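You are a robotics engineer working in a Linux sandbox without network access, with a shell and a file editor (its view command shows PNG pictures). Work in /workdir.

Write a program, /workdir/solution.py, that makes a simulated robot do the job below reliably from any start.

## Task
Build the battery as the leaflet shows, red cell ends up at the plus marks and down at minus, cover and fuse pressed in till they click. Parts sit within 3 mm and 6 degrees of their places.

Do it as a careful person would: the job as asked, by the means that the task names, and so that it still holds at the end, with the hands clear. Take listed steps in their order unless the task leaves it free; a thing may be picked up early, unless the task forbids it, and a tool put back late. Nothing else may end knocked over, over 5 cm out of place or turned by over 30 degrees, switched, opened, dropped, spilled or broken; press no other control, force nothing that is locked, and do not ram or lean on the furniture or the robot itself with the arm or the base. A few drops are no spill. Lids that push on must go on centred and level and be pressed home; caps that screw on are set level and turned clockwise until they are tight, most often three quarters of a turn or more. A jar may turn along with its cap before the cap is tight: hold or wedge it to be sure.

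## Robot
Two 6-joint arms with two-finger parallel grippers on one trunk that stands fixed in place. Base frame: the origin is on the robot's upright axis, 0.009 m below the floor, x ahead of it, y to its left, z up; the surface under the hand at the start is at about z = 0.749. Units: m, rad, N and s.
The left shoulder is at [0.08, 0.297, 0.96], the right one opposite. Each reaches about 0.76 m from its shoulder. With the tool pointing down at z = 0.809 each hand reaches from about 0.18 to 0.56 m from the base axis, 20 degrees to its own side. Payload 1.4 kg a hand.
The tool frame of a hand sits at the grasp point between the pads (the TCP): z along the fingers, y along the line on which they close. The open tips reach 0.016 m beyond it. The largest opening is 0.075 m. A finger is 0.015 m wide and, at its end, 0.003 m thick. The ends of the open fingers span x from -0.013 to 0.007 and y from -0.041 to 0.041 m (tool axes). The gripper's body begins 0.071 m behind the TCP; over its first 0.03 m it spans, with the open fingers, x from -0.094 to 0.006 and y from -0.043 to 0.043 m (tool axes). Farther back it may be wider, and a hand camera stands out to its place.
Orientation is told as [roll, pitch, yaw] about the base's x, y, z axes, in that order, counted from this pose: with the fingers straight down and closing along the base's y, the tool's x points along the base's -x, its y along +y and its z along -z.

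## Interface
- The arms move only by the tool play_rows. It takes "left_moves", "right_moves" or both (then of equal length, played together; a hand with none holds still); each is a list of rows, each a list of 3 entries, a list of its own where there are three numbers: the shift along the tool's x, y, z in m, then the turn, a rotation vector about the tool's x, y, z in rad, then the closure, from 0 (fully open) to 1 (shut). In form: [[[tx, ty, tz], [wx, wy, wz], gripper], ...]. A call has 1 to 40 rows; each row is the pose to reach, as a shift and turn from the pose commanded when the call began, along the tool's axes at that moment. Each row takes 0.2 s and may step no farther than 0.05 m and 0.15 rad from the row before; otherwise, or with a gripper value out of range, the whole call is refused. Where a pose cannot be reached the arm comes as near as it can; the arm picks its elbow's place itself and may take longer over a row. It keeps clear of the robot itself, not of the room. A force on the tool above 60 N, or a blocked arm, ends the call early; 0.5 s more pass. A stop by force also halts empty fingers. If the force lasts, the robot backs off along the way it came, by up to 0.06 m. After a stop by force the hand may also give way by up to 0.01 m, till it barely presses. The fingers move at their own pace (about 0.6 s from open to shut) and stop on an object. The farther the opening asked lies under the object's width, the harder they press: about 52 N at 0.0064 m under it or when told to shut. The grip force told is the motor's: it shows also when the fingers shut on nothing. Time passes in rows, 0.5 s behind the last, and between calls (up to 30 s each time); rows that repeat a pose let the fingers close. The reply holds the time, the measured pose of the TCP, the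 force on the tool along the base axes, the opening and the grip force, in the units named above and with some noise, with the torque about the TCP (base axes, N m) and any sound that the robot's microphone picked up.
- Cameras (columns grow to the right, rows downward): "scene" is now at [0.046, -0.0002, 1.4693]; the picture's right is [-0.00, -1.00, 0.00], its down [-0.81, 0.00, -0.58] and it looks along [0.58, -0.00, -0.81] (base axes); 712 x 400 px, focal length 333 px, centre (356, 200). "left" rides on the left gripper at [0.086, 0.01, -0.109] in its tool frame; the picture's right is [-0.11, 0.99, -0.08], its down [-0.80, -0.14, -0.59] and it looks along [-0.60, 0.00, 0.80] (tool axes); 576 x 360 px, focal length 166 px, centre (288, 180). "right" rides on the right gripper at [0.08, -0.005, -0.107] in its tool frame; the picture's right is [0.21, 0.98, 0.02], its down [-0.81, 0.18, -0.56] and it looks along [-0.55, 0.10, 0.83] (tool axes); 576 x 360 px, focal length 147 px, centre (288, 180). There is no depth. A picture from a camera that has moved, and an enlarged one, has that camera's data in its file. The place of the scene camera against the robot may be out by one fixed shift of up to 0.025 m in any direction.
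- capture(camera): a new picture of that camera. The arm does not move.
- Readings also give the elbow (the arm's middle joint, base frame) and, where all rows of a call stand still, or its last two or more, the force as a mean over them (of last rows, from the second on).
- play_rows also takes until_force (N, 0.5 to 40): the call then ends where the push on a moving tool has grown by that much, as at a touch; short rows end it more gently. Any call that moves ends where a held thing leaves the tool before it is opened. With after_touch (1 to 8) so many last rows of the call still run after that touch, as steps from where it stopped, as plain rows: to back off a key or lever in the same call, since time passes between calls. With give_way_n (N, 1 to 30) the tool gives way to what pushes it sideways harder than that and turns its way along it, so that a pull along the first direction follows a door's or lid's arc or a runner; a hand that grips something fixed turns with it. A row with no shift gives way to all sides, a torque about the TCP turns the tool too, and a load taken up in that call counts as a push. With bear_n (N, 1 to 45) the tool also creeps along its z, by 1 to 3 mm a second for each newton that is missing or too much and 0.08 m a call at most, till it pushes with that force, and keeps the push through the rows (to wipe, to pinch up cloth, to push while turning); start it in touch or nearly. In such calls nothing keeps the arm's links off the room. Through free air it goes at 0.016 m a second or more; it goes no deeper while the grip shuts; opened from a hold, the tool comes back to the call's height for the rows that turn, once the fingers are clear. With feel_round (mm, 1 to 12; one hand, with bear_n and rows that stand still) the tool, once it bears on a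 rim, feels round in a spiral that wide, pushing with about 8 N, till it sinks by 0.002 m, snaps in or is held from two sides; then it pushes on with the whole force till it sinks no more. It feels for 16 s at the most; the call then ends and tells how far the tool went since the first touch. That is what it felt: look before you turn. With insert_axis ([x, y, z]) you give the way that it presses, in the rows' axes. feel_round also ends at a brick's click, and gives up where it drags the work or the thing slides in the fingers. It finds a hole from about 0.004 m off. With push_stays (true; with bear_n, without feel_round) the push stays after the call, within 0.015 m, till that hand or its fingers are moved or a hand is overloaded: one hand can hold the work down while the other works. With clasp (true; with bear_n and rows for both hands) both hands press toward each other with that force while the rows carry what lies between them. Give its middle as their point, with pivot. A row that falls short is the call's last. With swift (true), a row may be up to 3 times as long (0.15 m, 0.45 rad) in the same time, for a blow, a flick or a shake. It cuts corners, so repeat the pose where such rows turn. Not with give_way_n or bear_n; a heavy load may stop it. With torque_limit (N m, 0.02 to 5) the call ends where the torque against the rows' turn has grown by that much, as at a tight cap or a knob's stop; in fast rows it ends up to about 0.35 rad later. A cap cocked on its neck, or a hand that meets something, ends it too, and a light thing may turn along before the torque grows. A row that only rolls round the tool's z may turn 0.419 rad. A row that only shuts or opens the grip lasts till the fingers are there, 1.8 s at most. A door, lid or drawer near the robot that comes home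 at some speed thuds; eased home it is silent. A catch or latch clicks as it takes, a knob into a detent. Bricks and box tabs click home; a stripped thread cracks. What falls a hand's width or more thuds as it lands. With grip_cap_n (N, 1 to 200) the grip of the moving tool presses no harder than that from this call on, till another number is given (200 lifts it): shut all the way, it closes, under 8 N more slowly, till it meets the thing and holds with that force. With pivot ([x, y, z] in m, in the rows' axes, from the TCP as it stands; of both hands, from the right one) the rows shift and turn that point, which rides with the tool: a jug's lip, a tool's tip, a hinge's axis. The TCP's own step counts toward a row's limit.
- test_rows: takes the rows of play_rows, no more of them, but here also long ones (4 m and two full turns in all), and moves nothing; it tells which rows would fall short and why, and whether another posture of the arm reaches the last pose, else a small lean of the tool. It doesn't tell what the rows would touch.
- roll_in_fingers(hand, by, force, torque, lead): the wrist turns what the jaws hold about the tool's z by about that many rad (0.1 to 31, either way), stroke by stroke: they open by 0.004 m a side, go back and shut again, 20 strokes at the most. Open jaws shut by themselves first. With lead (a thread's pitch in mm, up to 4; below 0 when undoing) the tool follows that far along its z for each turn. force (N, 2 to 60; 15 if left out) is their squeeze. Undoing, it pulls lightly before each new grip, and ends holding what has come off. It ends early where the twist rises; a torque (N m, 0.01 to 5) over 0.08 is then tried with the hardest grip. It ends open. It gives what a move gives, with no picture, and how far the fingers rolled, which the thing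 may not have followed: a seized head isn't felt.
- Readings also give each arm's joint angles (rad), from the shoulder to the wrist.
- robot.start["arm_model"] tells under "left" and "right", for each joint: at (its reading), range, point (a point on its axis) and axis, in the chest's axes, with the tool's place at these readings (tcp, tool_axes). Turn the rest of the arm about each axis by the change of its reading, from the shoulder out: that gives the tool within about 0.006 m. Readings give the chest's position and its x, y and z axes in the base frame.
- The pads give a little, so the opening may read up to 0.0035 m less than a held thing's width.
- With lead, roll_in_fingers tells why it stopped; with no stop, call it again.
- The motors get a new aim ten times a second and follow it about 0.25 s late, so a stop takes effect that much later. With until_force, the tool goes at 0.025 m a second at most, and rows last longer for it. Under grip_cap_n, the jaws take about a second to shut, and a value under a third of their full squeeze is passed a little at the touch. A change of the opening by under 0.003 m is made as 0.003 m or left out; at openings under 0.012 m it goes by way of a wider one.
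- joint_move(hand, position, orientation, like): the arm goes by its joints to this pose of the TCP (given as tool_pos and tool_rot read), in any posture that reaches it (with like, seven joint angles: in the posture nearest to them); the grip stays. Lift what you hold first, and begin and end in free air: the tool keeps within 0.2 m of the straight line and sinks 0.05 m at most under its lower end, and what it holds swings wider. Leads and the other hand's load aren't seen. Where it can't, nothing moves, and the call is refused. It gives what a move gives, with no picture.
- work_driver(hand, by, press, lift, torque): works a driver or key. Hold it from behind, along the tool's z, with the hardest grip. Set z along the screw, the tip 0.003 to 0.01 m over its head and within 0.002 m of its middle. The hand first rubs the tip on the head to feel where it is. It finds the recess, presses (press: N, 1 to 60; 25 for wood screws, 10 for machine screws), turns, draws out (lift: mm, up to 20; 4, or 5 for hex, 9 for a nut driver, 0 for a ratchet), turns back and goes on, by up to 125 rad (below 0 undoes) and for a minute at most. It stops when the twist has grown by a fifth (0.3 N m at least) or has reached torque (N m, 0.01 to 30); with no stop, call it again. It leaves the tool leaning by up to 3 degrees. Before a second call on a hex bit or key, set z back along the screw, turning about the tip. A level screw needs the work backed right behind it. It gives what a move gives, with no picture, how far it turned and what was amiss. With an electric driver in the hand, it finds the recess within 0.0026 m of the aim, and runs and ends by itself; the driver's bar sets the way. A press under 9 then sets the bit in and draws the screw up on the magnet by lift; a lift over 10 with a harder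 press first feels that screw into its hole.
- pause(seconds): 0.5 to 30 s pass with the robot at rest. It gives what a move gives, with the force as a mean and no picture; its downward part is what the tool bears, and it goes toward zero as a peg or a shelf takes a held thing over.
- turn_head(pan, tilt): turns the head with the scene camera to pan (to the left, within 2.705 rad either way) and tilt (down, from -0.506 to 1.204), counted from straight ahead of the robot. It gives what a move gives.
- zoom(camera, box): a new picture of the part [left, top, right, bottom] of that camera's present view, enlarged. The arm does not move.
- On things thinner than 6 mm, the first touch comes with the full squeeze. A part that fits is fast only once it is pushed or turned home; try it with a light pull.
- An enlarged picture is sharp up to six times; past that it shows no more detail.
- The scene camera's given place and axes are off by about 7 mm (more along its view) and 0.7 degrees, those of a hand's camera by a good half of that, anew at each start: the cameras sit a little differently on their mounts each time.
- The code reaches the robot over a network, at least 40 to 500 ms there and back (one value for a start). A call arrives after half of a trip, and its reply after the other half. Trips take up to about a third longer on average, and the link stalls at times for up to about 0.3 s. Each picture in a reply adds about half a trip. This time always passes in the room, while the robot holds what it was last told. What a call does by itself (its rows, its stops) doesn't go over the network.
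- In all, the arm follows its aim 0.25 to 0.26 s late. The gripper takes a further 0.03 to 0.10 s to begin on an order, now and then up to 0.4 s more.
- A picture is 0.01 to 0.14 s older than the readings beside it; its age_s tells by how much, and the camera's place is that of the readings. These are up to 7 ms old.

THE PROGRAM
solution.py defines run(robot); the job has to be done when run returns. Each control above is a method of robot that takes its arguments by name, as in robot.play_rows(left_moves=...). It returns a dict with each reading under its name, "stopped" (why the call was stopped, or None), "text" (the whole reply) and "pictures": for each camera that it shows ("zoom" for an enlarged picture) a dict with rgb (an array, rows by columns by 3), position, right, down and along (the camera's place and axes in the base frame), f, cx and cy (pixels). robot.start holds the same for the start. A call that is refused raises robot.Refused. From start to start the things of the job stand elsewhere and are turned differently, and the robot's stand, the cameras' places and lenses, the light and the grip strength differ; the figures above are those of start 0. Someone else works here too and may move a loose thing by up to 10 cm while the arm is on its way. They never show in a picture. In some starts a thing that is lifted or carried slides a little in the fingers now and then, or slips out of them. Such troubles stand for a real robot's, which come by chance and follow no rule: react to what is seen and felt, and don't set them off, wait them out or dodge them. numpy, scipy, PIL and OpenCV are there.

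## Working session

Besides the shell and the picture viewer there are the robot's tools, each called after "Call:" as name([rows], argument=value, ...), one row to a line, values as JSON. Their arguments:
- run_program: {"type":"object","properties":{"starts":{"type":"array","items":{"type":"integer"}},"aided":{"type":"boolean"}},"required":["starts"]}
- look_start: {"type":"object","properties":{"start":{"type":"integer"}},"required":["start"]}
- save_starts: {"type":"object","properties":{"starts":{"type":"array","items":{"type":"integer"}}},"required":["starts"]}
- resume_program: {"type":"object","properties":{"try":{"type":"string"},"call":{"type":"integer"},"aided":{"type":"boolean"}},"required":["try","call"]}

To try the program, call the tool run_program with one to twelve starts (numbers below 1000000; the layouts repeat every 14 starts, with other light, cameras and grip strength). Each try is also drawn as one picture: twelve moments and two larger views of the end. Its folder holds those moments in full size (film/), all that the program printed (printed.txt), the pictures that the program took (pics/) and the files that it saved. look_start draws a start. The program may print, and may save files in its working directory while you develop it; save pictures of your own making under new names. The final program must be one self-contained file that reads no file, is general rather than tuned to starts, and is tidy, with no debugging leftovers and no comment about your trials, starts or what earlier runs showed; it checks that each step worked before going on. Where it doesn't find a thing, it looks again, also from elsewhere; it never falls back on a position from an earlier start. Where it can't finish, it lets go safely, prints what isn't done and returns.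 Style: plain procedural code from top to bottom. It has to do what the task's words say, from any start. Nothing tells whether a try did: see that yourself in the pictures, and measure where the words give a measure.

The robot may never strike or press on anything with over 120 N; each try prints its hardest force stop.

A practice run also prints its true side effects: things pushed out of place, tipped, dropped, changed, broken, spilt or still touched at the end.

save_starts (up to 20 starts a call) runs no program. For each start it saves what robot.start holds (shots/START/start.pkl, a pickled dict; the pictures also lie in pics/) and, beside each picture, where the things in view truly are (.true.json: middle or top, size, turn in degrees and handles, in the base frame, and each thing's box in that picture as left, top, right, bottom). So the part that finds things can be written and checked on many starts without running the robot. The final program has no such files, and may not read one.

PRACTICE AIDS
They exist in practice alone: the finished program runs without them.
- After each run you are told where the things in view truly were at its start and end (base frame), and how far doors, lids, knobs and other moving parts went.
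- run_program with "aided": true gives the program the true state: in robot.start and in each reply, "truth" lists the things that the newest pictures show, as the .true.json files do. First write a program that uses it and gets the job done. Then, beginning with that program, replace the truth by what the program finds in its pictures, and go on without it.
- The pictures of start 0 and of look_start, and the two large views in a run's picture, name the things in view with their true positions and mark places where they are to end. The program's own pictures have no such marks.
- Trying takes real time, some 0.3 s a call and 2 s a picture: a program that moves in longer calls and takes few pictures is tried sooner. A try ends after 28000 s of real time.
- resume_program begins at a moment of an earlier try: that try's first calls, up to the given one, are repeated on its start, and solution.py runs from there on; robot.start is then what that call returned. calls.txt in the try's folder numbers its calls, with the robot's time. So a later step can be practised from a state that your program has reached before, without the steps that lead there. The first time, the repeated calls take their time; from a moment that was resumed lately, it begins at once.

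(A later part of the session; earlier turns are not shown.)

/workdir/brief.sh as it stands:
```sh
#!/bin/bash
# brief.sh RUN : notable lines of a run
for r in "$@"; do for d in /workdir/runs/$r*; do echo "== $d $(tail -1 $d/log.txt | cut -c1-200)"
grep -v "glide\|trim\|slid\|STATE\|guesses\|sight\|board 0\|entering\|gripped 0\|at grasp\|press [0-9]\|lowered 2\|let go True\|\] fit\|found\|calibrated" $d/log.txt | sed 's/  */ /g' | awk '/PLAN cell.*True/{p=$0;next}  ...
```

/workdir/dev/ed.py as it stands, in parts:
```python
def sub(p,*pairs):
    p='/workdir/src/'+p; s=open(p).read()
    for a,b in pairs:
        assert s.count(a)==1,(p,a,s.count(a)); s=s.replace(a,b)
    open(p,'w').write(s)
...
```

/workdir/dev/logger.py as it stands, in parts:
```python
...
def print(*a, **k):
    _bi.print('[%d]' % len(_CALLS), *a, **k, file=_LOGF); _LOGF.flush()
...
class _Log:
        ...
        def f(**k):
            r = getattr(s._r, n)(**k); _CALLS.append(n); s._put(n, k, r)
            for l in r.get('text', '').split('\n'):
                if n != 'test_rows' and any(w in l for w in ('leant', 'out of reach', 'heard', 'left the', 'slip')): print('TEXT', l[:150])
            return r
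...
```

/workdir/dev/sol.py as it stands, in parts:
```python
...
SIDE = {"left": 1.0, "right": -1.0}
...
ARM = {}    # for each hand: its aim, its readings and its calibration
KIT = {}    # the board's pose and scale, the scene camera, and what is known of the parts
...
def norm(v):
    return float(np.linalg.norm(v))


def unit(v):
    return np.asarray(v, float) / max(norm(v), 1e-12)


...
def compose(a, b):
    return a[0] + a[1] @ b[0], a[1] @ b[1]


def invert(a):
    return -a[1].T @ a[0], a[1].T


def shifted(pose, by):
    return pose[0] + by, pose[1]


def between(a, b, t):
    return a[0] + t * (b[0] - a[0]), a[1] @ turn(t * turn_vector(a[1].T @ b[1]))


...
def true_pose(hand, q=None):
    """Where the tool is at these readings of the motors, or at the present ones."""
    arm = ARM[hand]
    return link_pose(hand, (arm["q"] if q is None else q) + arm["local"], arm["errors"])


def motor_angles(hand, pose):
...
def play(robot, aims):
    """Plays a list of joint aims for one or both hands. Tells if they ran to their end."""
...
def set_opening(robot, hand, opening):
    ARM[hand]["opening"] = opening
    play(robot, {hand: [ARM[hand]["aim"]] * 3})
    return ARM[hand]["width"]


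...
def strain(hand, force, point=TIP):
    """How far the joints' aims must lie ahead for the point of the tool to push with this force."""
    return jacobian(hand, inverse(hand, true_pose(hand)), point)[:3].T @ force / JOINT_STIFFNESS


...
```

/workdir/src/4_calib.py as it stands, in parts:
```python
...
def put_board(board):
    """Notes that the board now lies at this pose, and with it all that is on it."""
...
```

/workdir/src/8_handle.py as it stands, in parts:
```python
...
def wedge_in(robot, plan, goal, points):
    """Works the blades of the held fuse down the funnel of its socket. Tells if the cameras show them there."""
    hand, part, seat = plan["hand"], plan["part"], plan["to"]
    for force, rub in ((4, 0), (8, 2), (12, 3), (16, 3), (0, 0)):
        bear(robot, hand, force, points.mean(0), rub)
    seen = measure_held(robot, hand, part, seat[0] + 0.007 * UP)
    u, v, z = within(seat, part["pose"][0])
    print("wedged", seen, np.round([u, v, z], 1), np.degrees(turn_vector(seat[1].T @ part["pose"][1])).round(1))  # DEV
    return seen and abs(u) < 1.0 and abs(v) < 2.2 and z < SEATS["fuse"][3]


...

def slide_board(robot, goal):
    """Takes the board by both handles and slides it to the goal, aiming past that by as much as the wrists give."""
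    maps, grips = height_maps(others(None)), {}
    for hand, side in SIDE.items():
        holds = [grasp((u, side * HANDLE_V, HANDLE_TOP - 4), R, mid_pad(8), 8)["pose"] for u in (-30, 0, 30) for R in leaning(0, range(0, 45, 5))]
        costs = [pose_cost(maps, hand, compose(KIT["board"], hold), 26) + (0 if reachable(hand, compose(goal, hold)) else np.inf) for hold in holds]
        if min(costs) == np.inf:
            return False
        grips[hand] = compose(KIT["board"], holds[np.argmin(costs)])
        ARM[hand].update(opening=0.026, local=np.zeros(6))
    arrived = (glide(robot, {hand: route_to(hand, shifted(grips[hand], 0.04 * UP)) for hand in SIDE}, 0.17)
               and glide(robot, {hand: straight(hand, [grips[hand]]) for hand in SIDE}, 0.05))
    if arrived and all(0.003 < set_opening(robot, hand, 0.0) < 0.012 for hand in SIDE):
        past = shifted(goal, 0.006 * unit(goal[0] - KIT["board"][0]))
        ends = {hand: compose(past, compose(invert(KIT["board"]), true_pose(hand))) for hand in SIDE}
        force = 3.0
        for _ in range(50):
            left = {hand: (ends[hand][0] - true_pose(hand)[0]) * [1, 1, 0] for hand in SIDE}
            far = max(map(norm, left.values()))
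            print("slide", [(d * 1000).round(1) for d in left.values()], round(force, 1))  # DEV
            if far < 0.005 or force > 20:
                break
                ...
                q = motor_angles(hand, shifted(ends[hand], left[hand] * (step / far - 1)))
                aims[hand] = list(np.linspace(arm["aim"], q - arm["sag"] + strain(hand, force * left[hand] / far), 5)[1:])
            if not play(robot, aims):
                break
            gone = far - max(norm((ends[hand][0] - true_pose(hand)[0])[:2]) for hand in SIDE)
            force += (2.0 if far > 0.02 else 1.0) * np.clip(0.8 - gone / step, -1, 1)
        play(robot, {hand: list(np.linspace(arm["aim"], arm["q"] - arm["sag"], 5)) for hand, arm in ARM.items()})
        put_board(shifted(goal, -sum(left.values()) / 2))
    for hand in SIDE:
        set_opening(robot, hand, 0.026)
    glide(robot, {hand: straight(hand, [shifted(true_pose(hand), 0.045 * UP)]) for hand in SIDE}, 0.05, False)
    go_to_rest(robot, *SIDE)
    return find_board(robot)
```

```bash
cd /workdir && cat > dev/x.py <<'E'
from ed import *
s=open('/workdir/src/8_handle.py').read()
a=s.index("        past = shifted(goal, 0.006");b=s.index("    for hand in SIDE:\n        set_opening(robot, hand, 0.026)")
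sub('8_handle.py',(s[a:b],"        drag_board(robot, goal)\n"),
("((4, 0), (8, 2), (12, 3), (16, 3), (0, 0))","((4, 0), (7, 2), (9, 1.5), (0, 0))"),
('''def slide_board(robot, goal):
    """Takes the board by both handles and slides it to the goal, aiming past that by as much as the wrists give."""
''','''def drag_board(robot, goal):
    """Leads the held board to the goal and past it by as much as the wrists give, pushing harder while it lags."""
    past = shifted(goal, 0.005 * unit(goal[0] - KIT["board"][0]))
    starts = {hand: true_pose(hand) for hand in SIDE}
    ends = {hand: compose(past, compose(invert(KIT["board"]), starts[hand])) for hand in SIDE}
    forces = {hand: 2 * unit(ends[hand][0] - starts[hand][0]) for hand in SIDE}
    steps = 1 + int(max(norm(ends[hand][0] - starts[hand][0]) for hand in SIDE) / 0.02)
    for step in range(1, steps + 9):
        poses = {hand: between(starts[hand], ends[hand], min(step / steps, 1)) for hand in SIDE}
        aims = {hand: motor_angles(hand, poses[hand]) - ARM[hand]["sag"] + strain(hand, forces[hand]) for hand in SIDE}
        ran = play(robot, {hand: list(np.linspace(ARM[hand]["aim"], aims[hand], 5)[1:]) for hand in SIDE})
        lags = {hand: (poses[hand][0] - true_pose(hand)[0]) * [1, 1, 0] for hand in SIDE}
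        print("slide", *[(d * 1000).round(1)[:2] for d in lags.values()], *[f.round(1)[:2] for f in forces.values()])  # DEV
        forces = {hand: forces[hand] + 80 * lags[hand] for hand in SIDE}
        if not ran or max(map(norm, forces.values())) > 14 or (step >= steps and max(map(norm, lags.values())) < 0.005):
            break
    put_board(shifted(goal, sum(true_pose(hand)[0] - ends[hand][0] for hand in SIDE) * [0.5, 0.5, 0]))
    play(robot, {hand: list(np.linspace(arm["aim"], arm["q"] - arm["sag"], 5)) for hand, arm in ARM.items()})


def slide_board(robot, goal):
    """Takes the board by both handles and slides it to the goal."""
'''))
E
cd dev && python3 x.py && cd .. && ./build.sh
cat src/4_calib.py
```

```text
# ---------------------------------------------------------------- the kit board and the calibration

POCKETS = [(u, v) for u in (11, -11) for v in (44, 22, 0, -22, -44)]
LABEL_U, BASE_TOP = -72.2, 26.0
BRIGHTER, DARKER = (0.33, 0.33, 0.33), (-0.33, -0.33, -0.33)
LABEL = np.vstack([circle(LABEL_U + u, v + 0.3, 0.7, 9.18, 16, (0, 1, 0)) for u, v in POCKETS]
                  + [rectangle(LABEL_U, 0.3, 0.7, 25.1, 58.1, 5, (-1, 0, 0))])
POCKET_RIMS = np.vstack([circle(u, v, BASE_TOP, 10.1, 16, BRIGHTER) for u, v in POCKETS])
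BASE_EDGE = rectangle(0, 0, BASE_TOP, 23.6, 56.7, 4, DARKER)
FRONT_EDGE = line((-140.2, 300, 0.4), (-140.2, -300, 0.4), 10, (0, 0, -1))
FAR_EDGES = np.array([point for point in rectangle(0, 0, 0.4, 138.6, 299.25, 10, (0.7, 0, -0.7)) if point[0] > -138])


def landmarks(view):
    """The board's outlines. Of the pockets' rims only the near halves are sharp; the far ones show a chamfer."""
    near = np.cross(within(KIT["board"], view["pose"][0]) - POCKET_RIMS[:, :3], POCKET_RIMS[:, 3:6])[:, 2] > 0
    return np.vstack([LABEL, POCKET_RIMS[near], BASE_EDGE, FRONT_EDGE] + [FAR_EDGES] * (view["camera"] == "scene"))


def edge_directions(image, faint):
    slopes = np.dstack(np.gradient(cv2.GaussianBlur(image.astype(np.float32), (0, 0), 0.7)))
    return slopes / (np.linalg.norm(slopes, axis=2, keepdims=True) + faint)


def label_guesses(view, board, reach, turns):
    """Where the label may be within reach (mm) of its place on the given board: pixels of its corners."""
    u, v = np.meshgrid(np.arange(-reach - 36, reach + 37, 2.0), np.arange(-reach - 70, reach + 71, 2.0), indexing="ij")
    flat = sample(cv2.GaussianBlur(view["image"][..., 1], (0, 0), 0.8), project(view, at(board, np.stack([u + LABEL_U, v, 0 * u], -1))))
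    flat = edge_directions(flat, 4.0)
    a, b = np.meshgrid(np.arange(-36, 37, 2.0), np.arange(-70, 71, 2.0), indexing="ij")
    guesses = []
    for size, angle in itertools.product((0.88, 0.92, 0.96, 1.0, 1.04, 1.08, 1.12), turns):
        s, t = (a * np.cos(angle) + b * np.sin(angle)) / size, (b * np.cos(angle) - a * np.sin(angle)) / size
        white = (np.abs(s) < 25) & (np.abs(t) < 58)
        for pu, pv in POCKETS:
            white &= np.hypot(s - pu, t - pv) > 9.2
        _, score, _, (j, i) = cv2.minMaxLoc(cv2.matchTemplate(flat, edge_directions(white, 0.15), cv2.TM_CCORR))
        middle = np.array([u[i, 0] + 36 + LABEL_U, v[0, j] + 70, 0])
        guesses.append((score / size, project(view, at(board, middle + size * corners((-25, -58, 0), (25, 58, 0)) @ rz(angle).T))))
    guesses.sort(key=lambda g: -g[0])
    return [pixels for _, pixels in guesses[:3]]


def locate_camera(view, reach):
    """The camera's pose against the board, from a guess within reach (mm): (pose, covariance, share of edges met)."""
    spread = np.array([0.02] * 3 + [0.1] * 3)
    board = KIT["board"]
    label, outline = at(board, corners((LABEL_U - 25, -58, 0), (LABEL_U + 25, 58, 0))), placed(landmarks(view), board)

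    def fit(start, reaches):
        x, cover, shown, hits = fit_edges(lambda x: [(dict(view, pose=nudged(view["pose"], x)), outline, seen)],
                                          3 * spread, reaches, start)
        return x, cover, hits.sum() / max(shown.sum(), 150)

    fits, nearby = [], project(view, label) + best_shift(view, outline[::2], 0.03 * view["f"])
    for pixels in label_guesses(view, board, reach, np.radians(np.arange(-12, 13, 3))) + [nearby]:
        x = least_squares(lambda x: np.r_[(project(dict(view, pose=nudged(view["pose"], x)), label) - pixels).ravel() / 6,
                                          x / spread], np.zeros(6)).x
        pose, hand = nudged(view["pose"], x), view["camera"]
        fingers = hand_solids(hand, compose(pose, invert(ARM[hand]["mount"])))[:-1] if hand in ARM else []
        seen = ~hidden(pose[0], outline[:, :3], solids_of(others(None)) + fingers)
        x = fit(x, (8, 6, 4, 3))[0]
        column = np.r_[22 * KIT["scale"] * board[1][:, 1], 0, 0, 0]
        fits += [fit(x + k * column, (4, 3, 2, 2)) for k in range(-2, 3)]
        if max(f[2] for f in fits) > 0.7:
            break
    x, cover, share = max(fits, key=lambda f: f[2])
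    return nudged(view["pose"], x), cover, share


def slid(pose, x):
    """The pose shifted by x[:2] and turned by x[2] on the level."""
    return pose[0] + [x[0], x[1], 0], rz(x[2]) @ pose[1]


def put_board(board):
    """Notes that the board now lies at this pose, and with it all that is on it."""
    change = compose(board, invert(KIT["board"]))
    for part in others(None):
        if on_board(middle_of(part)):
            part["pose"] = compose(change, part["pose"])
    KIT["board"] = board


def find_board(robot):
    """Looks for the board where it is thought to be, then anywhere in front of the robot, and sets the scene camera by it."""
    level, guesses = KIT["board"][0][2], [KIT["board"]]
    ahead = np.array([0.5, -0.05, level]), np.eye(3)
    view = look(robot, "scene", at(ahead, corners((-270, -420, 0), (270, 380, 0))))
    for pixels in label_guesses(view, ahead, 260, np.radians(np.arange(-24, 25, 4))):
        points = on_level(view, pixels, level)
        R = rz(heading(points[2] - points[0]) - np.pi / 2)
        guesses.append((at((points.mean(0), R), (-LABEL_U, 0, 0)), R))
    for rough in guesses:
        put_board(rough)
        camera, _, share = locate_camera(view, 30) if in_picture(view, project(view, rough[0])) else (None, None, 0)
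        print("board", share)  # DEV
        if share > 0.65:
            p, R = compose(view["pose"], compose(invert(camera), rough))
            put_board((on_level(view, project(view, p), level), rz(heading(R[:, 0]))))
            KIT["camera"] = compose(KIT["board"], compose(invert(rough), camera))
            return True
        put_board(guesses[0])
    return False


FINGER_END = np.array([0.005, 0.001, 0.0153])
# The likely sizes of an arm's errors: its joints' zeros, a shift of its readings, and the shift and turn of its camera.
ARM_SPREAD = np.array([0.004, 0.001, 0.0015, 0.045, 0.025, 0.055] + [0.0015, 0.002, 0.0007] + [0.003] * 3 + [0.007] * 3)
# Poses of the left hand from which its camera sees the label: place, bearing, lean and roll.
LABEL_VIEWS = [((0.34, 0.2, 0.92), -1.0, 0.0, 0.0), ((0.35, 0.05, 0.92), -0.7, 0.3, 0.6), ((0.46, -0.06, 0.93), -0.7, 0.6, 0.9),
               ((0.46, 0.08, 0.93), -1.3, 0.6, 0.0), ((0.42, 0.15, 1.05), -0.4, 0.5, 0.0)]
JOINT_SCATTER = np.array([0.001, 0.001, 0.001, 0.002, 0.003, 0.003])


def sight_fingertips(view, hand):
    """Notes the directions in which the hand's camera sees the ends of its own fingers."""
    arm, pose = ARM[hand], true_pose(hand)
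    shade = 2 * view["image"][..., 0] - view["image"][..., 2]
    pixels = np.stack(np.indices(shade.shape)[::-1], -1) + 0.5
    for side in (-1, 1):
        end = (FINGER_END + [0, arm["width"] / 2, 0]) * [1, side, 1]
        tip, behind = project(view, [pose[0] + pose[1] @ end, pose[0] + pose[1] @ (end - [0.002, -0.002 * side, 0.02])])
        near = np.linalg.norm(pixels - tip, axis=-1) < 0.09 * view["f"]
        dark = pixels[near & (shade < np.percentile(shade[near], (5, 50)).mean())]
        depth = (dark - tip) @ unit(tip - behind)
        if len(dark) > 30 and depth.max() < 0.075 * view["f"]:
            arm["tips"].append((end, (dark[depth > depth.max() - 0.006 * view["f"]].mean(0) - view["centre"]) / view["f"]))


def sight_label(view, reach):
    """Notes where the hand's camera was against the board at the joint angles of this picture. Tells if that was seen."""
    hand = view["camera"]
    pose, cover, share = locate_camera(dict(view, pose=hand_camera(hand, true_pose(hand, view["q"]))), reach)
    print("sight", hand, round(share, 2))  # DEV
    if share > 0.55:
        ARM[hand]["sightings"].append({"q": view["q"], "pose": pose, "cover": cover, "board": KIT["board"]})
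    return share > 0.55


def calibrate():
    """Fits the board's size and places, the joints' errors and the cameras' mounts to all that was sighted."""
    sightings, now = [(hand, seen) for hand, arm in ARM.items() for seen in arm["sightings"]], KIT["board"]
    spread = np.r_[0.05, [0.03] * 7, ARM_SPREAD, ARM_SPREAD]
    weights = []
    for hand, seen in sightings:
        J = jacobian(hand, seen["q"], ARM[hand]["mount"][0]) * JOINT_SCATTER
        weights.append(np.linalg.inv(np.linalg.cholesky(2 * seen["cover"] + J @ J.T)))

    def corrected(pose, board, x):
        """x begins with the changes of size and height, and of the board's present and earlier place."""
        dx, dy, angle = x[2:5] if board is now else x[5:8]
        return board[0] + [dx, dy, x[1]] + (1 + x[0]) * rz(angle) @ (pose[0] - board[0]), rz(angle) @ pose[1]

    def misses(y):
        x, out = y * spread, []
        own = dict(zip(ARM, x[8:].reshape(2, -1)))
        mounts = {hand: nudged(arm["mount"], own[hand][9:]) for hand, arm in ARM.items()}
        for (hand, seen), W in zip(sightings, weights):
            a = compose(link_pose(hand, seen["q"], own[hand]), mounts[hand])
            b = corrected(seen["pose"], seen["board"], x)
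            out.append(W @ np.r_[a[0] - b[0], turn_vector(a[1] @ b[1].T)])
        out += [(project({"pose": mounts[hand], "f": 1, "centre": 0}, end) - seen) / 0.002 for hand in ARM for end, seen in ARM[hand]["tips"]]
        return np.concatenate(out + [y])

    y = np.zeros(len(spread))
    for _ in sightings:
        y = least_squares(misses, least_squares(misses, y, loss="soft_l1", f_scale=4).x, loss="cauchy", f_scale=4).x
        errors = np.linalg.norm(misses(y)[:6 * len(sightings)].reshape(-1, 6), axis=1)
        print("sighting errors", errors.round())  # DEV
        if errors.max() < 14:
            break
        weights[errors.argmax()] *= 0
    x = y * spread
    for part in others(None):
        part["pose"] = corrected(part["pose"], now, x)
    for (hand, arm), own in zip(ARM.items(), x[8:].reshape(2, -1)):
        kept = [dict(seen, pose=corrected(seen["pose"], seen["board"], x), board=corrected(seen["board"], seen["board"], x))
                for (whose, seen), W in zip(sightings, weights) if whose == hand and W.any()]
        arm.update(errors=own, local=np.zeros(6), sightings=kept)
    KIT.update(board=corrected(now, now, x), camera=corrected(KIT["camera"], now, x), scale=KIT["scale"] * (1 + x[0]))
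    print("calibrated", KIT["board"][0], np.degrees(heading(KIT["board"][1][:, 0])).round(2), round(KIT["scale"] * 1000, 4), *[(arm['errors'] * 1000).round().astype(int) for arm in ARM.values()])  # DEV


def sight_board(robot):
    """Shows the label to each hand's camera from several poses, and calibrates. Tells if it was seen often enough."""
    along, views = np.array([0.4, 0.6, 0.0]) * (KIT["board"][0] - [0.58, 0.0, 0.0]), []
    for hand, side in SIDE.items():
        routes = []
        for place, bearing, lean, roll in LABEL_VIEWS:
            poses = [(np.multiply(place, (1, side, 1)) + share * along, tool_axes(side * bearing, lean, side * roll))
                     for share in (1.0, 0.7, 0.4, 0.0)]
            routes += [[motor_angles(hand, pose)] for pose in poses if reachable(hand, pose)][:1]
        for route in routes + [[rest_angles(hand)]]:
            glide(robot, {hand: route})
            views.append(look(robot, hand, at(KIT["board"], corners((-130, -100, 0), (60, 100, 0)))))
    earlier = {hand: arm["sightings"] for hand, arm in ARM.items()}
    for reach in (90, 40):
        for hand, arm in ARM.items():
            arm["sightings"] = list(earlier[hand])
        seen = [sight_label(view, reach) for view in views]
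        calibrate()
        if all(seen):
            break
    return all(len(arm["sightings"]) >= 4 for arm in ARM.values())


def sight_fingers(robot):
    """Shows each hand's camera its fingers over the bare table."""
    glide(robot, {hand: [motor_angles(hand, (np.array([0.24, 0.27 * side, 0.88]), DOWN))] for hand, side in SIDE.items()})
    for hand, opening in itertools.product(SIDE, (0.02, FULL_OPENING)):
        set_opening(robot, hand, opening)
        p, R = true_pose(hand)
        sight_fingertips(look(robot, hand, p + corners((0, -0.06, -0.01), (0, 0.06, 0.02)) @ R.T), hand)
    glide(robot, {hand: [rest_angles(hand)] for hand in SIDE})
```

Call:
run_program(starts=[116,112,114,115,118,119])

```text
start 116: the program ran to its end; ended at 1530 s after 798 calls; force stops 0; side effects: none; picture: runs/030_start116/film.png
truly, at the start (base frame, m): battery cell middle [0.441, 0.034, 0.783], turned -91.0 degrees; battery cell middle [0.442, 0.149, 0.783], turned 138.0 degrees; battery cell middle [0.426, 0.224, 0.783], turned -42.0 degrees; battery cell middle [0.456, 0.266, 0.783], turned 61.0 degrees; battery cell middle [0.488, 0.039, 0.783], turned 176.0 degrees; battery cell middle [0.487, 0.177, 0.783], turned 145.0 degrees; battery cell middle [0.466, 0.214, 0.783], turned -11.0 degrees; battery cell middle [0.537, 0.102, 0.783], turned 132.0 degrees; battery cell middle [0.535, 0.154, 0.783], turned -78.0 degrees; battery cell middle [0.532, 0.205, 0.783], turned 164.0 degrees; cell spacer middle [0.538, -0.198, 0.767], turned 84.0 degrees; contact board middle [0.623, -0.186, 0.764], turned 102.0 degrees; battery cover middle [0.648, 0.176, 0.777], turned 11.0 degrees; blade fuse middle [0.415, -0.184, 0.747], turned -89.0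 degrees; folded blue t-shirt middle [0.549, -0.474, 0.789], turned -87.0 degrees; folded blue t-shirt middle [0.55, -0.473, 0.768], turned -86.0 degrees
truly, at the end (base frame, m): battery cell middle [0.553, 0.038, 0.787], turned -70.0 degrees; battery cell middle [0.576, 0.039, 0.787], turned 154.0 degrees; battery cell middle [0.556, -0.03, 0.787], turned -39.0 degrees; battery cell middle [0.555, -0.007, 0.787], turned 36.0 degrees; battery cell middle [0.579, -0.028, 0.787], turned -179.0 degrees; battery cell middle [0.554, 0.016, 0.787], turned 133.0 degrees; battery cell middle [0.557, -0.052, 0.787], turned -24.0 degrees; battery cell middle [0.58, -0.051, 0.787], turned -135.0 degrees; battery cell middle [0.577, 0.017, 0.787], turned 137.0 degrees; cell spacer middle [0.567, -0.006, 0.823], turned 93.0 degrees; contact board middle [0.567, -0.006, 0.83], turned -87.0 degrees; battery cover middle [0.567, -0.006, 0.808], turned 93.0 degrees; blade fuse middle [0.462, 0.027, 0.753], turned -103.0 degrees; blue t-shirt middle [0.515, 0.491, 0.769], its own corners (two of the hem, then the upper outer ends) [[0.438, 0.481, 0.739], [0.509, 0.494, 0.739], [0.57, 0.392, 0.739], [0.458, 0.564, 0.739]], the middle of its top edge [0.601, 0.471, 0.743], 20% lying open; folded blue t-shirt middle [0.549, -0.474, 0.789], turned -87.0 degrees; folded blue t-shirt middle [0.55, -0.473, 0.768], turned -86.0 degrees
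real s 1926 cpu 158

start 112: the program ran to its end; ended at 1308 s after 740 calls; force stops 0; side effects: none; picture: runs/030_start112/film.png
truly, at the start (base frame, m): battery cell middle [0.455, 0.061, 0.795], turned -118.0 degrees; battery cell middle [0.459, 0.144, 0.795], turned 114.0 degrees; battery cell middle [0.44, 0.176, 0.795], turned 150.0 degrees; battery cell middle [0.445, 0.28, 0.795], turned -72.0 degrees; battery cell middle [0.497, 0.063, 0.795], turned 76.0 degrees; battery cell middle [0.485, 0.19, 0.795], turned 96.0 degrees; battery cell middle [0.496, 0.226, 0.795], turned -162.0 degrees; battery cell middle [0.558, 0.103, 0.795], turned 46.0 degrees; battery cell middle [0.53, 0.146, 0.795], turned -35.0 degrees; battery cell middle [0.579, 0.21, 0.795], turned -20.0 degrees; cell spacer middle [0.608, -0.187, 0.779], turned 86.0 degrees; contact board middle [0.688, -0.174, 0.776], turned 103.0 degrees; battery cover middle [0.673, 0.205, 0.802], turned 95.0 degrees; blade fuse middle [0.501, -0.153, 0.764], turned -149.0 degrees; folded blue t-shirt middle [0.614, -0.471, 0.801], turned -83.0 degrees; folded blue t-shirt middle [0.615, -0.47, 0.78], turned -82.0 degrees
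truly, at the end (base frame, m): battery cell middle [0.584, 0.041, 0.8], turned -96.0 degrees; battery cell middle [0.617, -0.048, 0.8], turned 90.0 degrees; battery cell middle [0.592, -0.027, 0.8], turned 110.0 degrees; battery cell middle [0.589, -0.005, 0.8], turned -66.0 degrees; battery cell middle [0.615, -0.025, 0.8], turned 65.0 degrees; battery cell middle [0.586, 0.018, 0.8], turned 72.0 degrees; battery cell middle [0.595, -0.05, 0.8], turned 22.0 degrees; battery cell middle [0.606, 0.043, 0.8], turned 83.0 degrees; battery cell middle [0.612, -0.002, 0.8], turned -90.0 degrees; battery cell middle [0.609, 0.021, 0.8], turned -44.0 degrees; cell spacer middle [0.6, -0.003, 0.835], turned 97.0 degrees; contact board middle [0.6, -0.004, 0.842], turned -83.0 degrees; battery cover middle [0.6, -0.003, 0.821], turned 97.0 degrees; blade fuse middle [0.601, -0.008, 0.868], turned 96.0 degrees; blue t-shirt middle [0.507, 0.489, 0.781], its own corners (two of the hem, then the upper outer ends) [[0.431, 0.472, 0.751], [0.501, 0.491, 0.751], [0.57, 0.395, 0.75], [0.444, 0.557, 0.75]], the middle of its top edge [0.594, 0.475, 0.754], 20% lying open; folded blue t-shirt middle [0.614, -0.471, 0.801], turned -83.0 degrees
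real s 1706 cpu 108

start 114: the program ran to its end; ended at 1114 s after 630 calls; force stops 0; side effects: none; picture: runs/030_start114/film.png
truly, at the start (base frame, m): battery cell middle [0.461, -0.01, 0.779], turned -165.0 degrees; battery cell middle [0.444, 0.148, 0.779], turned 123.0 degrees; battery cell middle [0.451, 0.203, 0.779], turned 13.0 degrees; battery cell middle [0.478, 0.27, 0.779], turned 51.0 degrees; battery cell middle [0.482, 0.076, 0.779], turned 97.0 degrees; battery cell middle [0.505, 0.155, 0.779], turned -74.0 degrees; battery cell middle [0.506, 0.207, 0.779], turned -77.0 degrees; battery cell middle [0.524, 0.087, 0.779], turned 53.0 degrees; battery cell middle [0.538, 0.146, 0.779], turned -25.0 degrees; battery cell middle [0.552, 0.18, 0.779], turned -162.0 degrees; cell spacer middle [0.55, -0.216, 0.763], turned 89.0 degrees; contact board middle [0.644, -0.217, 0.759], turned -91.0 degrees; battery cover middle [0.682, 0.142, 0.785], turned 82.0 degrees; blade fuse middle [0.44, -0.246, 0.748], turned -80.0 degrees; blue t-shirt middle [0.551, 0.465, 0.764], its own corners (two of the hem, then the upper outer ends) [[0.473, 0.458, 0.734], [0.545, 0.468, 0.734], [0.6, 0.363, 0.734], [0.498, 0.541, 0.734]], the middle of its top edge [0.635, 0.44, 0.738], 20% lying open; battery base middle [0.573, -0.028, 0.759], turned -91.0 degrees
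truly, at the end (base frame, m): battery cell middle [0.587, -0.013, 0.783], turned -179.0 degrees; battery cell middle [0.587, -0.082, 0.783], turned 151.0 degrees; battery cell middle [0.564, -0.058, 0.783], turned -32.0 degrees; battery cell middle [0.564, -0.036, 0.783], turned 21.0 degrees; battery cell middle [0.564, 0.01, 0.783], turned 98.0 degrees; battery cell middle [0.587, -0.059, 0.783], turned -106.0 degrees; battery cell middle [0.587, 0.01, 0.783], turned 82.0 degrees; battery cell middle [0.564, -0.081, 0.783], turned 109.0 degrees; cell spacer middle [0.575, -0.036, 0.819], turned 90.0 degrees; contact board middle [0.576, -0.036, 0.826], turned -90.0 degrees; battery cover middle [0.576, -0.036, 0.804], turned 90.0 degrees; blade fuse middle [0.576, -0.036, 0.848], turned 90.0 degrees; folded blue t-shirt middle [0.532, -0.501, 0.785], turned -91.0 degrees; folded blue t-shirt middle [0.533, -0.5, 0.763], turned -89.0 degrees; blue t-shirt middle [0.551, 0.465, 0.764], its own corners (two of the hem, then the upper outer ends) [[0.473, 0.458, 0.734], [0.545, 0.468, 0.734], [0.6, 0.363, 0.734], [0.498, 0.541, 0.734]], the middle of its top edge [0.635, 0.44, 0.738], 20% lying open; folded blue t-shirt middle [0.537, -0.508, 0.743], turned -92.0 degrees
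real s 1526 cpu 91

start 115: the program ran to its end; ended at 1216 s after 725 calls; force stops 0; side effects: none; picture: runs/030_start115/film.png
truly, at the start (base frame, m): battery cell middle [0.412, -0.042, 0.789], turned -155.0 degrees; battery cell middle [0.447, 0.039, 0.789], turned -135.0 degrees; battery cell middle [0.434, 0.135, 0.789], turned -11.0 degrees; battery cell middle [0.453, 0.191, 0.789], turned 46.0 degrees; battery cell middle [0.496, -0.06, 0.789], turned -174.0 degrees; battery cell middle [0.49, 0.086, 0.789], turned -67.0 degrees; battery cell middle [0.48, 0.119, 0.789], turned -147.0 degrees; battery cell middle [0.512, -0.01, 0.789], turned -80.0 degrees; battery cell middle [0.533, 0.057, 0.789], turned -178.0 degrees; battery cell middle [0.537, 0.107, 0.789], turned -140.0 degrees; cell spacer middle [0.588, -0.264, 0.77], turned 31.0 degrees; contact board middle [0.479, -0.284, 0.77], turned 103.0 degrees; battery cover middle [0.59, 0.082, 0.783], turned 81.0 degrees; blade fuse middle [0.388, -0.263, 0.759], turned 101.0 degrees; battery base middle [0.541, -0.093, 0.769], turned -95.0 degrees; battery kit board middle [0.54, -0.098, 0.768], turned -95.0 degrees
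truly, at the end (base frame, m): battery cell middle [0.561, -0.081, 0.793], turned -175.0 degrees; battery cell middle [0.563, -0.059, 0.793], turned -110.0 degrees; battery cell middle [0.555, -0.146, 0.793], turned 2.0 degrees; battery cell middle [0.537, -0.101, 0.793], turned 10.0 degrees; battery cell middle [0.539, -0.079, 0.793], turned -73.0 degrees; battery cell middle [0.534, -0.144, 0.793], turned 133.0 degrees; battery cell middle [0.535, -0.123, 0.793], turned -140.0 degrees; battery cell middle [0.541, -0.057, 0.793], turned -146.0 degrees; cell spacer middle [0.548, -0.102, 0.827], turned 85.0 degrees; contact board middle [0.548, -0.102, 0.833], turned -95.0 degrees; battery cover middle [0.548, -0.102, 0.813], turned -95.0 degrees; blade fuse middle [0.548, -0.102, 0.854], turned 84.0 degrees; folded blue t-shirt middle [0.462, -0.561, 0.796], turned -95.0 degrees; folded blue t-shirt middle [0.464, -0.56, 0.775], turned -94.0 degrees; folded blue t-shirt middle [0.467, -0.568, 0.754], turned -97.0 degrees; blue t-shirt middle [0.558, 0.4, 0.776], its own corners (two of the hem, then the upper outer ends) [[0.48, 0.4, 0.746], [0.553, 0.404, 0.746], [0.6, 0.295, 0.746], [0.511, 0.48, 0.746]], the middle of its top edge [0.641, 0.369, 0.75], 20% lying open
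real s 1611 cpu 95

start 118: the program ran to its end; ended at 1130 s after 659 calls; force stops 0; side effects: none; picture: runs/030_start118/film.png
truly, at the start (base frame, m): battery cell middle [0.398, 0.033, 0.785], turned -56.0 degrees; battery cell middle [0.412, 0.123, 0.785], turned -4.0 degrees; battery cell middle [0.391, 0.159, 0.785], turned 98.0 degrees; battery cell middle [0.394, 0.247, 0.785], turned 154.0 degrees; battery cell middle [0.45, 0.047, 0.785], turned 83.0 degrees; battery cell middle [0.458, 0.15, 0.785], turned -13.0 degrees; battery cell middle [0.456, 0.202, 0.785], turned 122.0 degrees; battery cell middle [0.506, 0.074, 0.785], turned -57.0 degrees; battery cell middle [0.505, 0.126, 0.785], turned 51.0 degrees; battery cell middle [0.535, 0.158, 0.785], turned 97.0 degrees; cell spacer middle [0.608, -0.229, 0.769], turned -95.0 degrees; contact board middle [0.505, -0.227, 0.763], turned 134.0 degrees; battery cover middle [0.593, 0.184, 0.779], turned -62.0 degrees; blade fuse middle [0.412, -0.276, 0.755], turned 77.0 degrees; battery base middle [0.532, -0.028, 0.765], turned -88.0 degrees; blue t-shirt middle [0.49, 0.463, 0.771], its own corners (two of the hem, then the upper outer ends) [[0.412, 0.454, 0.741], [0.484, 0.466, 0.741], [0.544, 0.364, 0.741], [0.434, 0.537, 0.741]], the middle of its top edge [0.575, 0.442, 0.745], 20% lying open
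truly, at the end (base frame, m): battery cell middle [0.551, -0.013, 0.789], turned -86.0 degrees; battery cell middle [0.553, -0.081, 0.789], turned -32.0 degrees; battery cell middle [0.53, -0.059, 0.789], turned 70.0 degrees; battery cell middle [0.531, -0.081, 0.789], turned 10.0 degrees; battery cell middle [0.553, -0.058, 0.789], turned 85.0 degrees; battery cell middle [0.529, -0.036, 0.789], turned 95.0 degrees; battery cell middle [0.528, 0.009, 0.789], turned 69.0 degrees; cell spacer middle [0.54, -0.036, 0.825], turned -88.0 degrees; contact board middle [0.54, -0.036, 0.832], turned -88.0 degrees; battery cover middle [0.541, -0.036, 0.81], turned -89.0 degrees; blade fuse middle [0.541, -0.035, 0.853], turned 91.0 degrees; blue t-shirt middle [0.49, 0.463, 0.771], its own corners (two of the hem, then the upper outer ends) [[0.412, 0.454, 0.741], [0.484, 0.466, 0.741], [0.544, 0.364, 0.741], [0.434, 0.537, 0.741]], the middle of its top edge [0.575, 0.442, 0.745], 20% lying open; folded blue t-shirt middle [0.51, -0.502, 0.791], turned -88.0 degrees; folded blue t-shirt middle [0.512, -0.501, 0.77], turned -87.0 degrees; folded blue t-shirt middle [0.516, -0.508, 0.749], turned -90.0 degrees
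real s 1507 cpu 107

start 119: the program ran to its end; ended at 1543 s after 953 calls; force stops 0; side effects: none; picture: runs/030_start119/film.png
truly, at the start (base frame, m): battery cell middle [0.416, 0.003, 0.788], turned 130.0 degrees; battery cell middle [0.429, 0.034, 0.788], turned -40.0 degrees; battery cell middle [0.394, 0.086, 0.788], turned -22.0 degrees; battery cell middle [0.391, 0.237, 0.776], turned -126.0 degrees; battery cell middle [0.461, 0.032, 0.788], turned -7.0 degrees; battery cell middle [0.436, 0.077, 0.788], turned -127.0 degrees; battery cell middle [0.468, 0.113, 0.788], turned 148.0 degrees; battery cell middle [0.487, 0.002, 0.788], turned -38.0 degrees; battery cell middle [0.506, 0.06, 0.788], turned -137.0 degrees; battery cell middle [0.503, 0.112, 0.788], turned -141.0 degrees; cell spacer middle [0.5, -0.279, 0.768], turned -179.0 degrees; contact board middle [0.61, -0.294, 0.766], turned 102.0 degrees; battery cover middle [0.586, 0.107, 0.782], turned -68.0 degrees; blade fuse middle [0.444, -0.224, 0.757], turned 100.0 degrees; battery base middle [0.537, -0.093, 0.768], turned -87.0 degrees; battery kit board middle [0.537, -0.098, 0.767], turned -87.0 degrees
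truly, at the end (base frame, m): battery cell middle [0.551, -0.077, 0.792], turned 103.0 degrees; battery cell middle [0.529, -0.079, 0.792], turned -67.0 degrees; battery cell middle [0.553, -0.1, 0.792], turned 12.0 degrees; battery cell middle [0.528, -0.056, 0.792], turned -150.0 degrees; battery cell middle [0.55, -0.055, 0.792], turned -79.0 degrees; battery cell middle [0.53, -0.101, 0.792], turned 121.0 degrees; battery cell middle [0.555, -0.146, 0.792], turned -91.0 degrees; battery cell middle [0.554, -0.123, 0.792], turned -123.0 degrees; cell spacer middle [0.541, -0.101, 0.828], turned -87.0 degrees; contact board middle [0.541, -0.101, 0.834], turned -87.0 degrees; battery cover middle [0.541, -0.101, 0.813], turned 93.0 degrees; blade fuse middle [0.541, -0.1, 0.856], turned -87.0 degrees; blue t-shirt middle [0.482, 0.397, 0.774], its own corners (two of the hem, then the upper outer ends) [[0.405, 0.386, 0.744], [0.476, 0.4, 0.744], [0.538, 0.299, 0.743], [0.424, 0.47, 0.743]], the middle of its top edge [0.568, 0.378, 0.747], 20% lying open; folded blue t-shirt middle [0.528, -0.567, 0.794], turned -87.0 degrees; folded blue t-shirt middle [0.529, -0.566, 0.773], turned -86.0 degrees; folded blue t-shirt middle [0.533, -0.574, 0.752], turned -88.0 degrees
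real s 2208 cpu 147
```

```bash
cd /workdir; ./brief.sh 030
```

```text
== /workdir/runs/030_start112 [740] Not done: 1 x fuse to be built in.
[70] BOARD [-2. 1.3 0. ] [ 0. 0. -0.1]
[231] PLAN cell left 2.7 True 0 34 0.019 [-111. 155. 32.] [ 11. -44. 37.]
[256] lowered 1 [ -0.9 5.3 -23.5] 0
[257] lowered 0 [ -0.5 5.5 -22.9] 0
[257] The cell did not go in.
[292] The cell did not go in.
[497] PLAN spacer right 3.1 True 0 2 0.049 [ -7. -178. 9.] [ 0. 0. 61.]
[525] SEATED spacer [0.1 0.4 0.4] 0.1
[528] PLAN contact board right 3.2 True 0 9 0.017 [ 74. -177. 4.] [ 0. 0. 72.]
[557] SEATED contact board [-0.5 -0. 0. ] 1.1
[560] PLAN cover left 3.1 True 0 3 0.055 [ 99. 189. -0.] [ 0. 0. 18.]
[586] lowered 1 [ -0.1 -1.1 -54.5] 0
[587] lowered 0 [ 0.7 -2.4 -49. ] 0
[588] lowered 0 [ 1.1 -1.2 -22.9] 0
[589] lowered 0 [ 0.3 -1.4 0.4] 0
[596] SEATED cover [-0.4 1. 1.3] 0.2
[608] TEXT heard: snap
[610] pressed 30 1 -1.0
[617] SEATED cover [-0.4 0.8 0.1] 0.3
[620] PLAN fuse left 8.0 False 0 11 0.02 [-102. -142. 2.] [-100. -105. 2.]
[641] PLAN fuse right 5.4 True 0.003 0 0.02 [ -99. -105. 2.] [ 0. 1. 89.]
[681] wedged True [0.1 0.8 5.8] [1.3 1.6 0.3]
[689] SEATED fuse [-0.7 0.5 6.6] 31.1
[689] The fuse is not in its seat.
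[740] BOARD [ 6.4 -1.3 0. ] [0. 0. 0.]
[740] Not done: 1 x fuse to be built in.
== /workdir/runs/030_start114 [630] The battery is built.
[68] BOARD [-2.3 0.6 0. ] [ 0. 0. -0.1]
[419] PLAN spacer right 3.0 True 0 2 0.049 [ -22. -174. 12.] [ 0. 0. 61.]
[448] SEATED spacer [-0.3 -0.1 0.5] 0.1
[451] PLAN contact board right 2.9 True 0 9 0.017 [ 72. -176. 4.] [ 0. 0. 72.]
[478] SEATED contact board [ 0.3 -0.2 0.1] 1.5
[481] PLAN cover left 3.3 True 0 3 0.055 [103. 169. -0.] [ 0. 0. 18.]
[507] lowered 1 [ -0.2 -2.2 -55.1] 0
[508] lowered 0 [ -0.6 -2.8 -50.2] 0
[509] lowered 0 [ -0.3 -1.3 -24.6] 0
[510] TEXT heard: snap
[510] lowered 0 [-1.1 -1.3 -0.2] 0
[517] SEATED cover [-0.8 -0. 0.2] 0.3
[520] PLAN fuse right 8.6 False 0 13 0.02 [-115. -204. 2.] [-120. 73. 2.]
[541] PLAN fuse left 5.9 True 0.003 1 0.02 [-121. 72. 2.] [-1. -0. 89.]
[576] wedged True [0.2 0.8 5.5] [ 0.4 0.9 -1.3]
[584] SEATED fuse [-0.5 0.7 6.1] 28.5
[597] TEXT heard: snap
[599] pressed 40 1 -1.0
[606] SEATED fuse [-0.5 -0.4 0.8] 2.2
[630] BOARD [ 3.1 -2.4 0. ] [0. 0. 0.2]
[630] The battery is built.
== /workdir/runs/030_start115 [725] The battery is built.
[67] BOARD [-3.4 2.7 0. ] [ 0. 0. -0.4]
[334] PLAN cell right 3.8 True 0.006 5 0.018 [-81. 213. 32.] [-11. -44. 37.]
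[357] lowered 1 [ -0.8 0.9 -22.2] 0.006
[358] lowered 0 [ -0.4 0.8 -21.9] 0.006
[358] The cell did not go in.
[455] PLAN spacer right 2.6 True 0 2 0.047 [ 63. -161. 4.] [ 0. 0. 62.]
[481] SEATED spacer [-0.4 -0.1 0.5] 0.1
[484] PLAN contact board right 2.9 True 0 9 0.016 [ -41. -194. 1.] [ 0. 0. 72.]
[512] SEATED contact board [-0.7 -0.5 0.1] 1.6
[515] PLAN cover left 12.9 False 0 25 0.026 [ -5. 188. 26.] [ 75. 220. 27.]
[534] PLAN cover right 8.9 False 0 15 0.026 [ 74. 220. 26.] [-100. -92. 0.]
[556] PLAN cover right 2.6 True 0 2 0.053 [-102. -92. -0.] [ 0. 0. 18.]
[587] SEATED cover [-0.8 0.1 1.5] 0.3
[601] TEXT heard: snap
[603] pressed 55 1 -1.0
[610] SEATED cover [-1. 0.5 0.1] 0.5
[613] PLAN fuse right 8.1 False 0 2 0.019 [-147. -182. 2.] [-106. -246. 2.]
[634] PLAN fuse right 5.4 True 0.003 0 0.019 [-109. -248. 2.] [-0. 0. 89.]
[674] wedged True [-0.1 0.1 6.2] [ 0.9 -0.2 0.9]
[682] SEATED fuse [-0.4 0. 5.1] 2.7
[694] TEXT heard: snap
[696] pressed 50 1 -1.0
[703] SEATED fuse [-0.4 -0.2 0.7] 1.2
[725] BOARD [ 8.5 -3.5 -0. ] [0. 0. 0.]
[725] The battery is built.
== /workdir/runs/030_start116 [798] Not done: 1 x fuse to be built in.
[48] PLAN fuse right 4.2 False 0 31 0.015 [-152. -167. 7.] [ -95. -240. 19.]
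[88] BOARD [2.4 1.3 0. ] [ 0. 0. -0.3]
[116] lost fuse [ -94. -239. 6.]
[223] lost fuse [ -93. -237. 6.]
[358] The cell is not in its seat.
[367] PLAN cell left 3.5 True 0.013 4 0.018 [-86. 216. 32.] [-11. -44. 37.]
[392] lowered 1 [ -0.8 -1.5 -22.2] 0.013
[393] lowered 0 [ -2. -2. -16.7] 0.013
[394] lowered 0 [ -1.4 -0.3 -10.1] 0.013
[472] PLAN spacer right 3.0 True 0 2 0.048 [ -31. -186. 5.] [ 0. 0. 62.]
[499] SEATED spacer [-0.3 0.5 0.3] 0.5
[502] PLAN contact board right 3.1 True 0 9 0.016 [ 54. -179. 3.] [ 0. 0. 72.]
[532] SEATED contact board [-0.6 0.6 0. ] 1.8
[535] PLAN cover right 8.8 True 0 22 0.027 [ 83. 210. 26.] [ 0. 0. 18.]
[571] SEATED cover [-0.8 0.3 1.1] 0.4
[581] TEXT heard: snap
[583] pressed 25 1 -1.0
[590] SEATED cover [-0.7 0.5 -0.1] 0.4
[593] PLAN fuse right 14.0 False 0 27 0.019 [ -94. -239. 19.] [ -95. -240. 19.]
[613] PLAN fuse right 10.7 False 0 7 0.019 [ -95. -240. 19.] [-100. -105. 2.]
[635] PLAN fuse right 5.5 True 0.003 0 0.019 [-100. -101. 2.] [-0. 1. 88.]
[676] wedged True [-0.2 -0.5 6.5] [1.3 0.5 0.1]
[676] The fuse did not go in.
[709] wedged True [-1.2 0.9 6.7] [2.1 5.6 1. ]
[709] The fuse did not go in.
[739] wedged True [-0.2 -1.1 6.2] [ 0.3 -0.6 -0.2]
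[747] The fuse is not in its seat.
[750] lost fuse [ -1. -0. 108.]
[798] BOARD [ 0.1 -0.8 0. ] [0. 0. 0.3]
[798] Not done: 1 x fuse to be built in.
== /workdir/runs/030_start118 [659] The battery is built.
[66] BOARD [-3.2 0.4 0. ] [ 0. 0. -0.1]
[125] PLAN cell left 2.3 True 0 14 0.018 [-77. 81. 32.] [ 11. -22. 37.]
[141] The cell did not go in.
[419] PLAN spacer right 3.2 True 0 2 0.048 [ 70. -193. 4.] [ 0. 0. 62.]
[447] SEATED spacer [0.1 0. 0.3] 0.1
[450] PLAN contact board right 2.7 True 0 9 0.016 [ -31. -187. 3.] [ 0. 0. 72.]
[477] SEATED contact board [-0.4 0.1 -0. ] 1.4
[480] PLAN cover right 8.7 False 0 15 0.027 [100. 227. 26.] [ -90. -115. 0.]
[500] PLAN cover right 2.8 True 0 3 0.054 [ -92. -115. -0.] [ 0. 0. 18.]
[529] SEATED cover [-0.2 -0. 1.2] 0.3
[540] TEXT heard: snap
[542] pressed 30 1 -1.0
[549] SEATED cover [-0.4 0. 0.1] 0.4
[552] PLAN fuse right 10.4 False 0 2 0.019 [-132. -229. 2.] [-106. -246. 2.]
[572] PLAN fuse right 5.4 True 0.003 1 0.019 [-107. -247. 2.] [ 0. 0. 89.]
[607] wedged True [-0.5 1.4 6.1] [0.7 2.6 1.6]
[615] SEATED fuse [-0.7 1. 5.4] 2.0
[628] TEXT heard: snap
[630] pressed 45 1 -1.0
[637] SEATED fuse [-0.2 0.6 0.6] 0.9
[659] BOARD [ 7.3 -2. 0. ] [ 0. 0. -0.]
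[659] The battery is built.
== /workdir/runs/030_start119 [953] The battery is built.
[67] BOARD [-1. -0. 0.] [0. 0. 0.]
[251] PLAN cell left 3.5 True 0.013 4 0.019 [ 32. 333. 20.] [-11. 44. 37.]
[279] lowered 1 [ 1.8 -2.5 -22.6] 0.013
[280] lowered 0 [ -0. -3.1 -18.1] 0.013
[281] lowered 0 [ 1.2 -1.1 -9.9] 0.013
[418] PLAN spacer right 3.4 True 0 9 0.048 [ -46. -173. 4.] [ 0. 0. 62.]
[447] SEATED spacer [-0.2 -0.1 0.4] 0.1
[450] PLAN contact board right 3.0 True 0 9 0.016 [ 62. -196. 1.] [ 0. 0. 72.]
[478] SEATED contact board [-0.7 -0.2 0.1] 1.6
[481] PLAN cover left 7.5 True 0 21 0.027 [ 95. 209. 26.] [ 0. 0. 18.]
[504] lowered 1 [ 0.5 -1.7 -51.4] 0
[505] lowered 0 [ 9. -3.4 -42.2] 0
[505] The cover did not go in.
[549] SEATED cover [-0.5 0.1 1.3] 0.2
[564] TEXT heard: snap
[566] pressed 55 1 -1.0
[573] SEATED cover [-0.7 0.5 0.2] 0.3
[576] PLAN fuse right 11.4 False 0 17 0.019 [-107. -118. 2.] [-106. -246. 2.]
[596] PLAN fuse right 5.4 True 0.003 0 0.019 [-108. -249. 2.] [-0. 0. 89.]
[637] wedged True [-0.3 0.9 6.4] [ 1. 2.6 -0.1]
[645] The fuse is not in its seat.
[648] lost fuse [ -0. 0. 104.]
[650] PLAN fuse right 5.9 True 0.003 0 0.019 [76. 19. 2.] [-0. 0. 89.]
[680] wedged True [-0.2 0.9 6.5] [ 1.2 1.6 -1.1]
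[680] The fuse did not go in.
[708] wedged True [-0.2 0.4 6.3] [ 1.1 1.5 -0.7]
[712] TEXT heard: thud
[716] The fuse is not in its seat.
[719] lost fuse [ -2. 1. 108.]
[721] PLAN fuse left 9.4 False 0 3 0.019 [-77. 1. 2.] [ 69. 141. 2.]
[742] PLAN fuse right 6.2 True 0.003 0 0.019 [ 63. 143. 2.] [-0. 0. 89.]
[773] wedged True [-0.4 0.7 6.4] [ 1.3 1.7 -1. ]
[773] The fuse did not go in.
[800] wedged True [-0.3 0.6 6.5] [ 1.2 3.3 -0.3]
[800] The fuse did not go in.
[827] wedged True [-0.3 1. 5.9] [ 0. -3.8 -1. ]
[830] TEXT heard: thud
[835] The fuse is not in its seat.
[838] lost fuse [ -2. 1. 108.]
[840] PLAN fuse left 8.6 False 0 5 0.019 [-89. -9. 2.] [-106. -81. 2.]
[859] PLAN fuse right 5.5 True 0.003 0 0.019 [-106. -82. 2.] [-0. 0. 89.]
[900] wedged True [-0.2 0.6 6.2] [ 0.6 2.3 -0.3]
[908] SEATED fuse [-0.2 0.5 4.9] 3.6
[922] TEXT heard: snap
[924] pressed 50 1 -1.0
[931] SEATED fuse [-0.4 0.4 0.4] 1.6
[953] BOARD [ 3.5 -2.4 0. ] [ 0. 0. -0.3]
[953] The battery is built.
```

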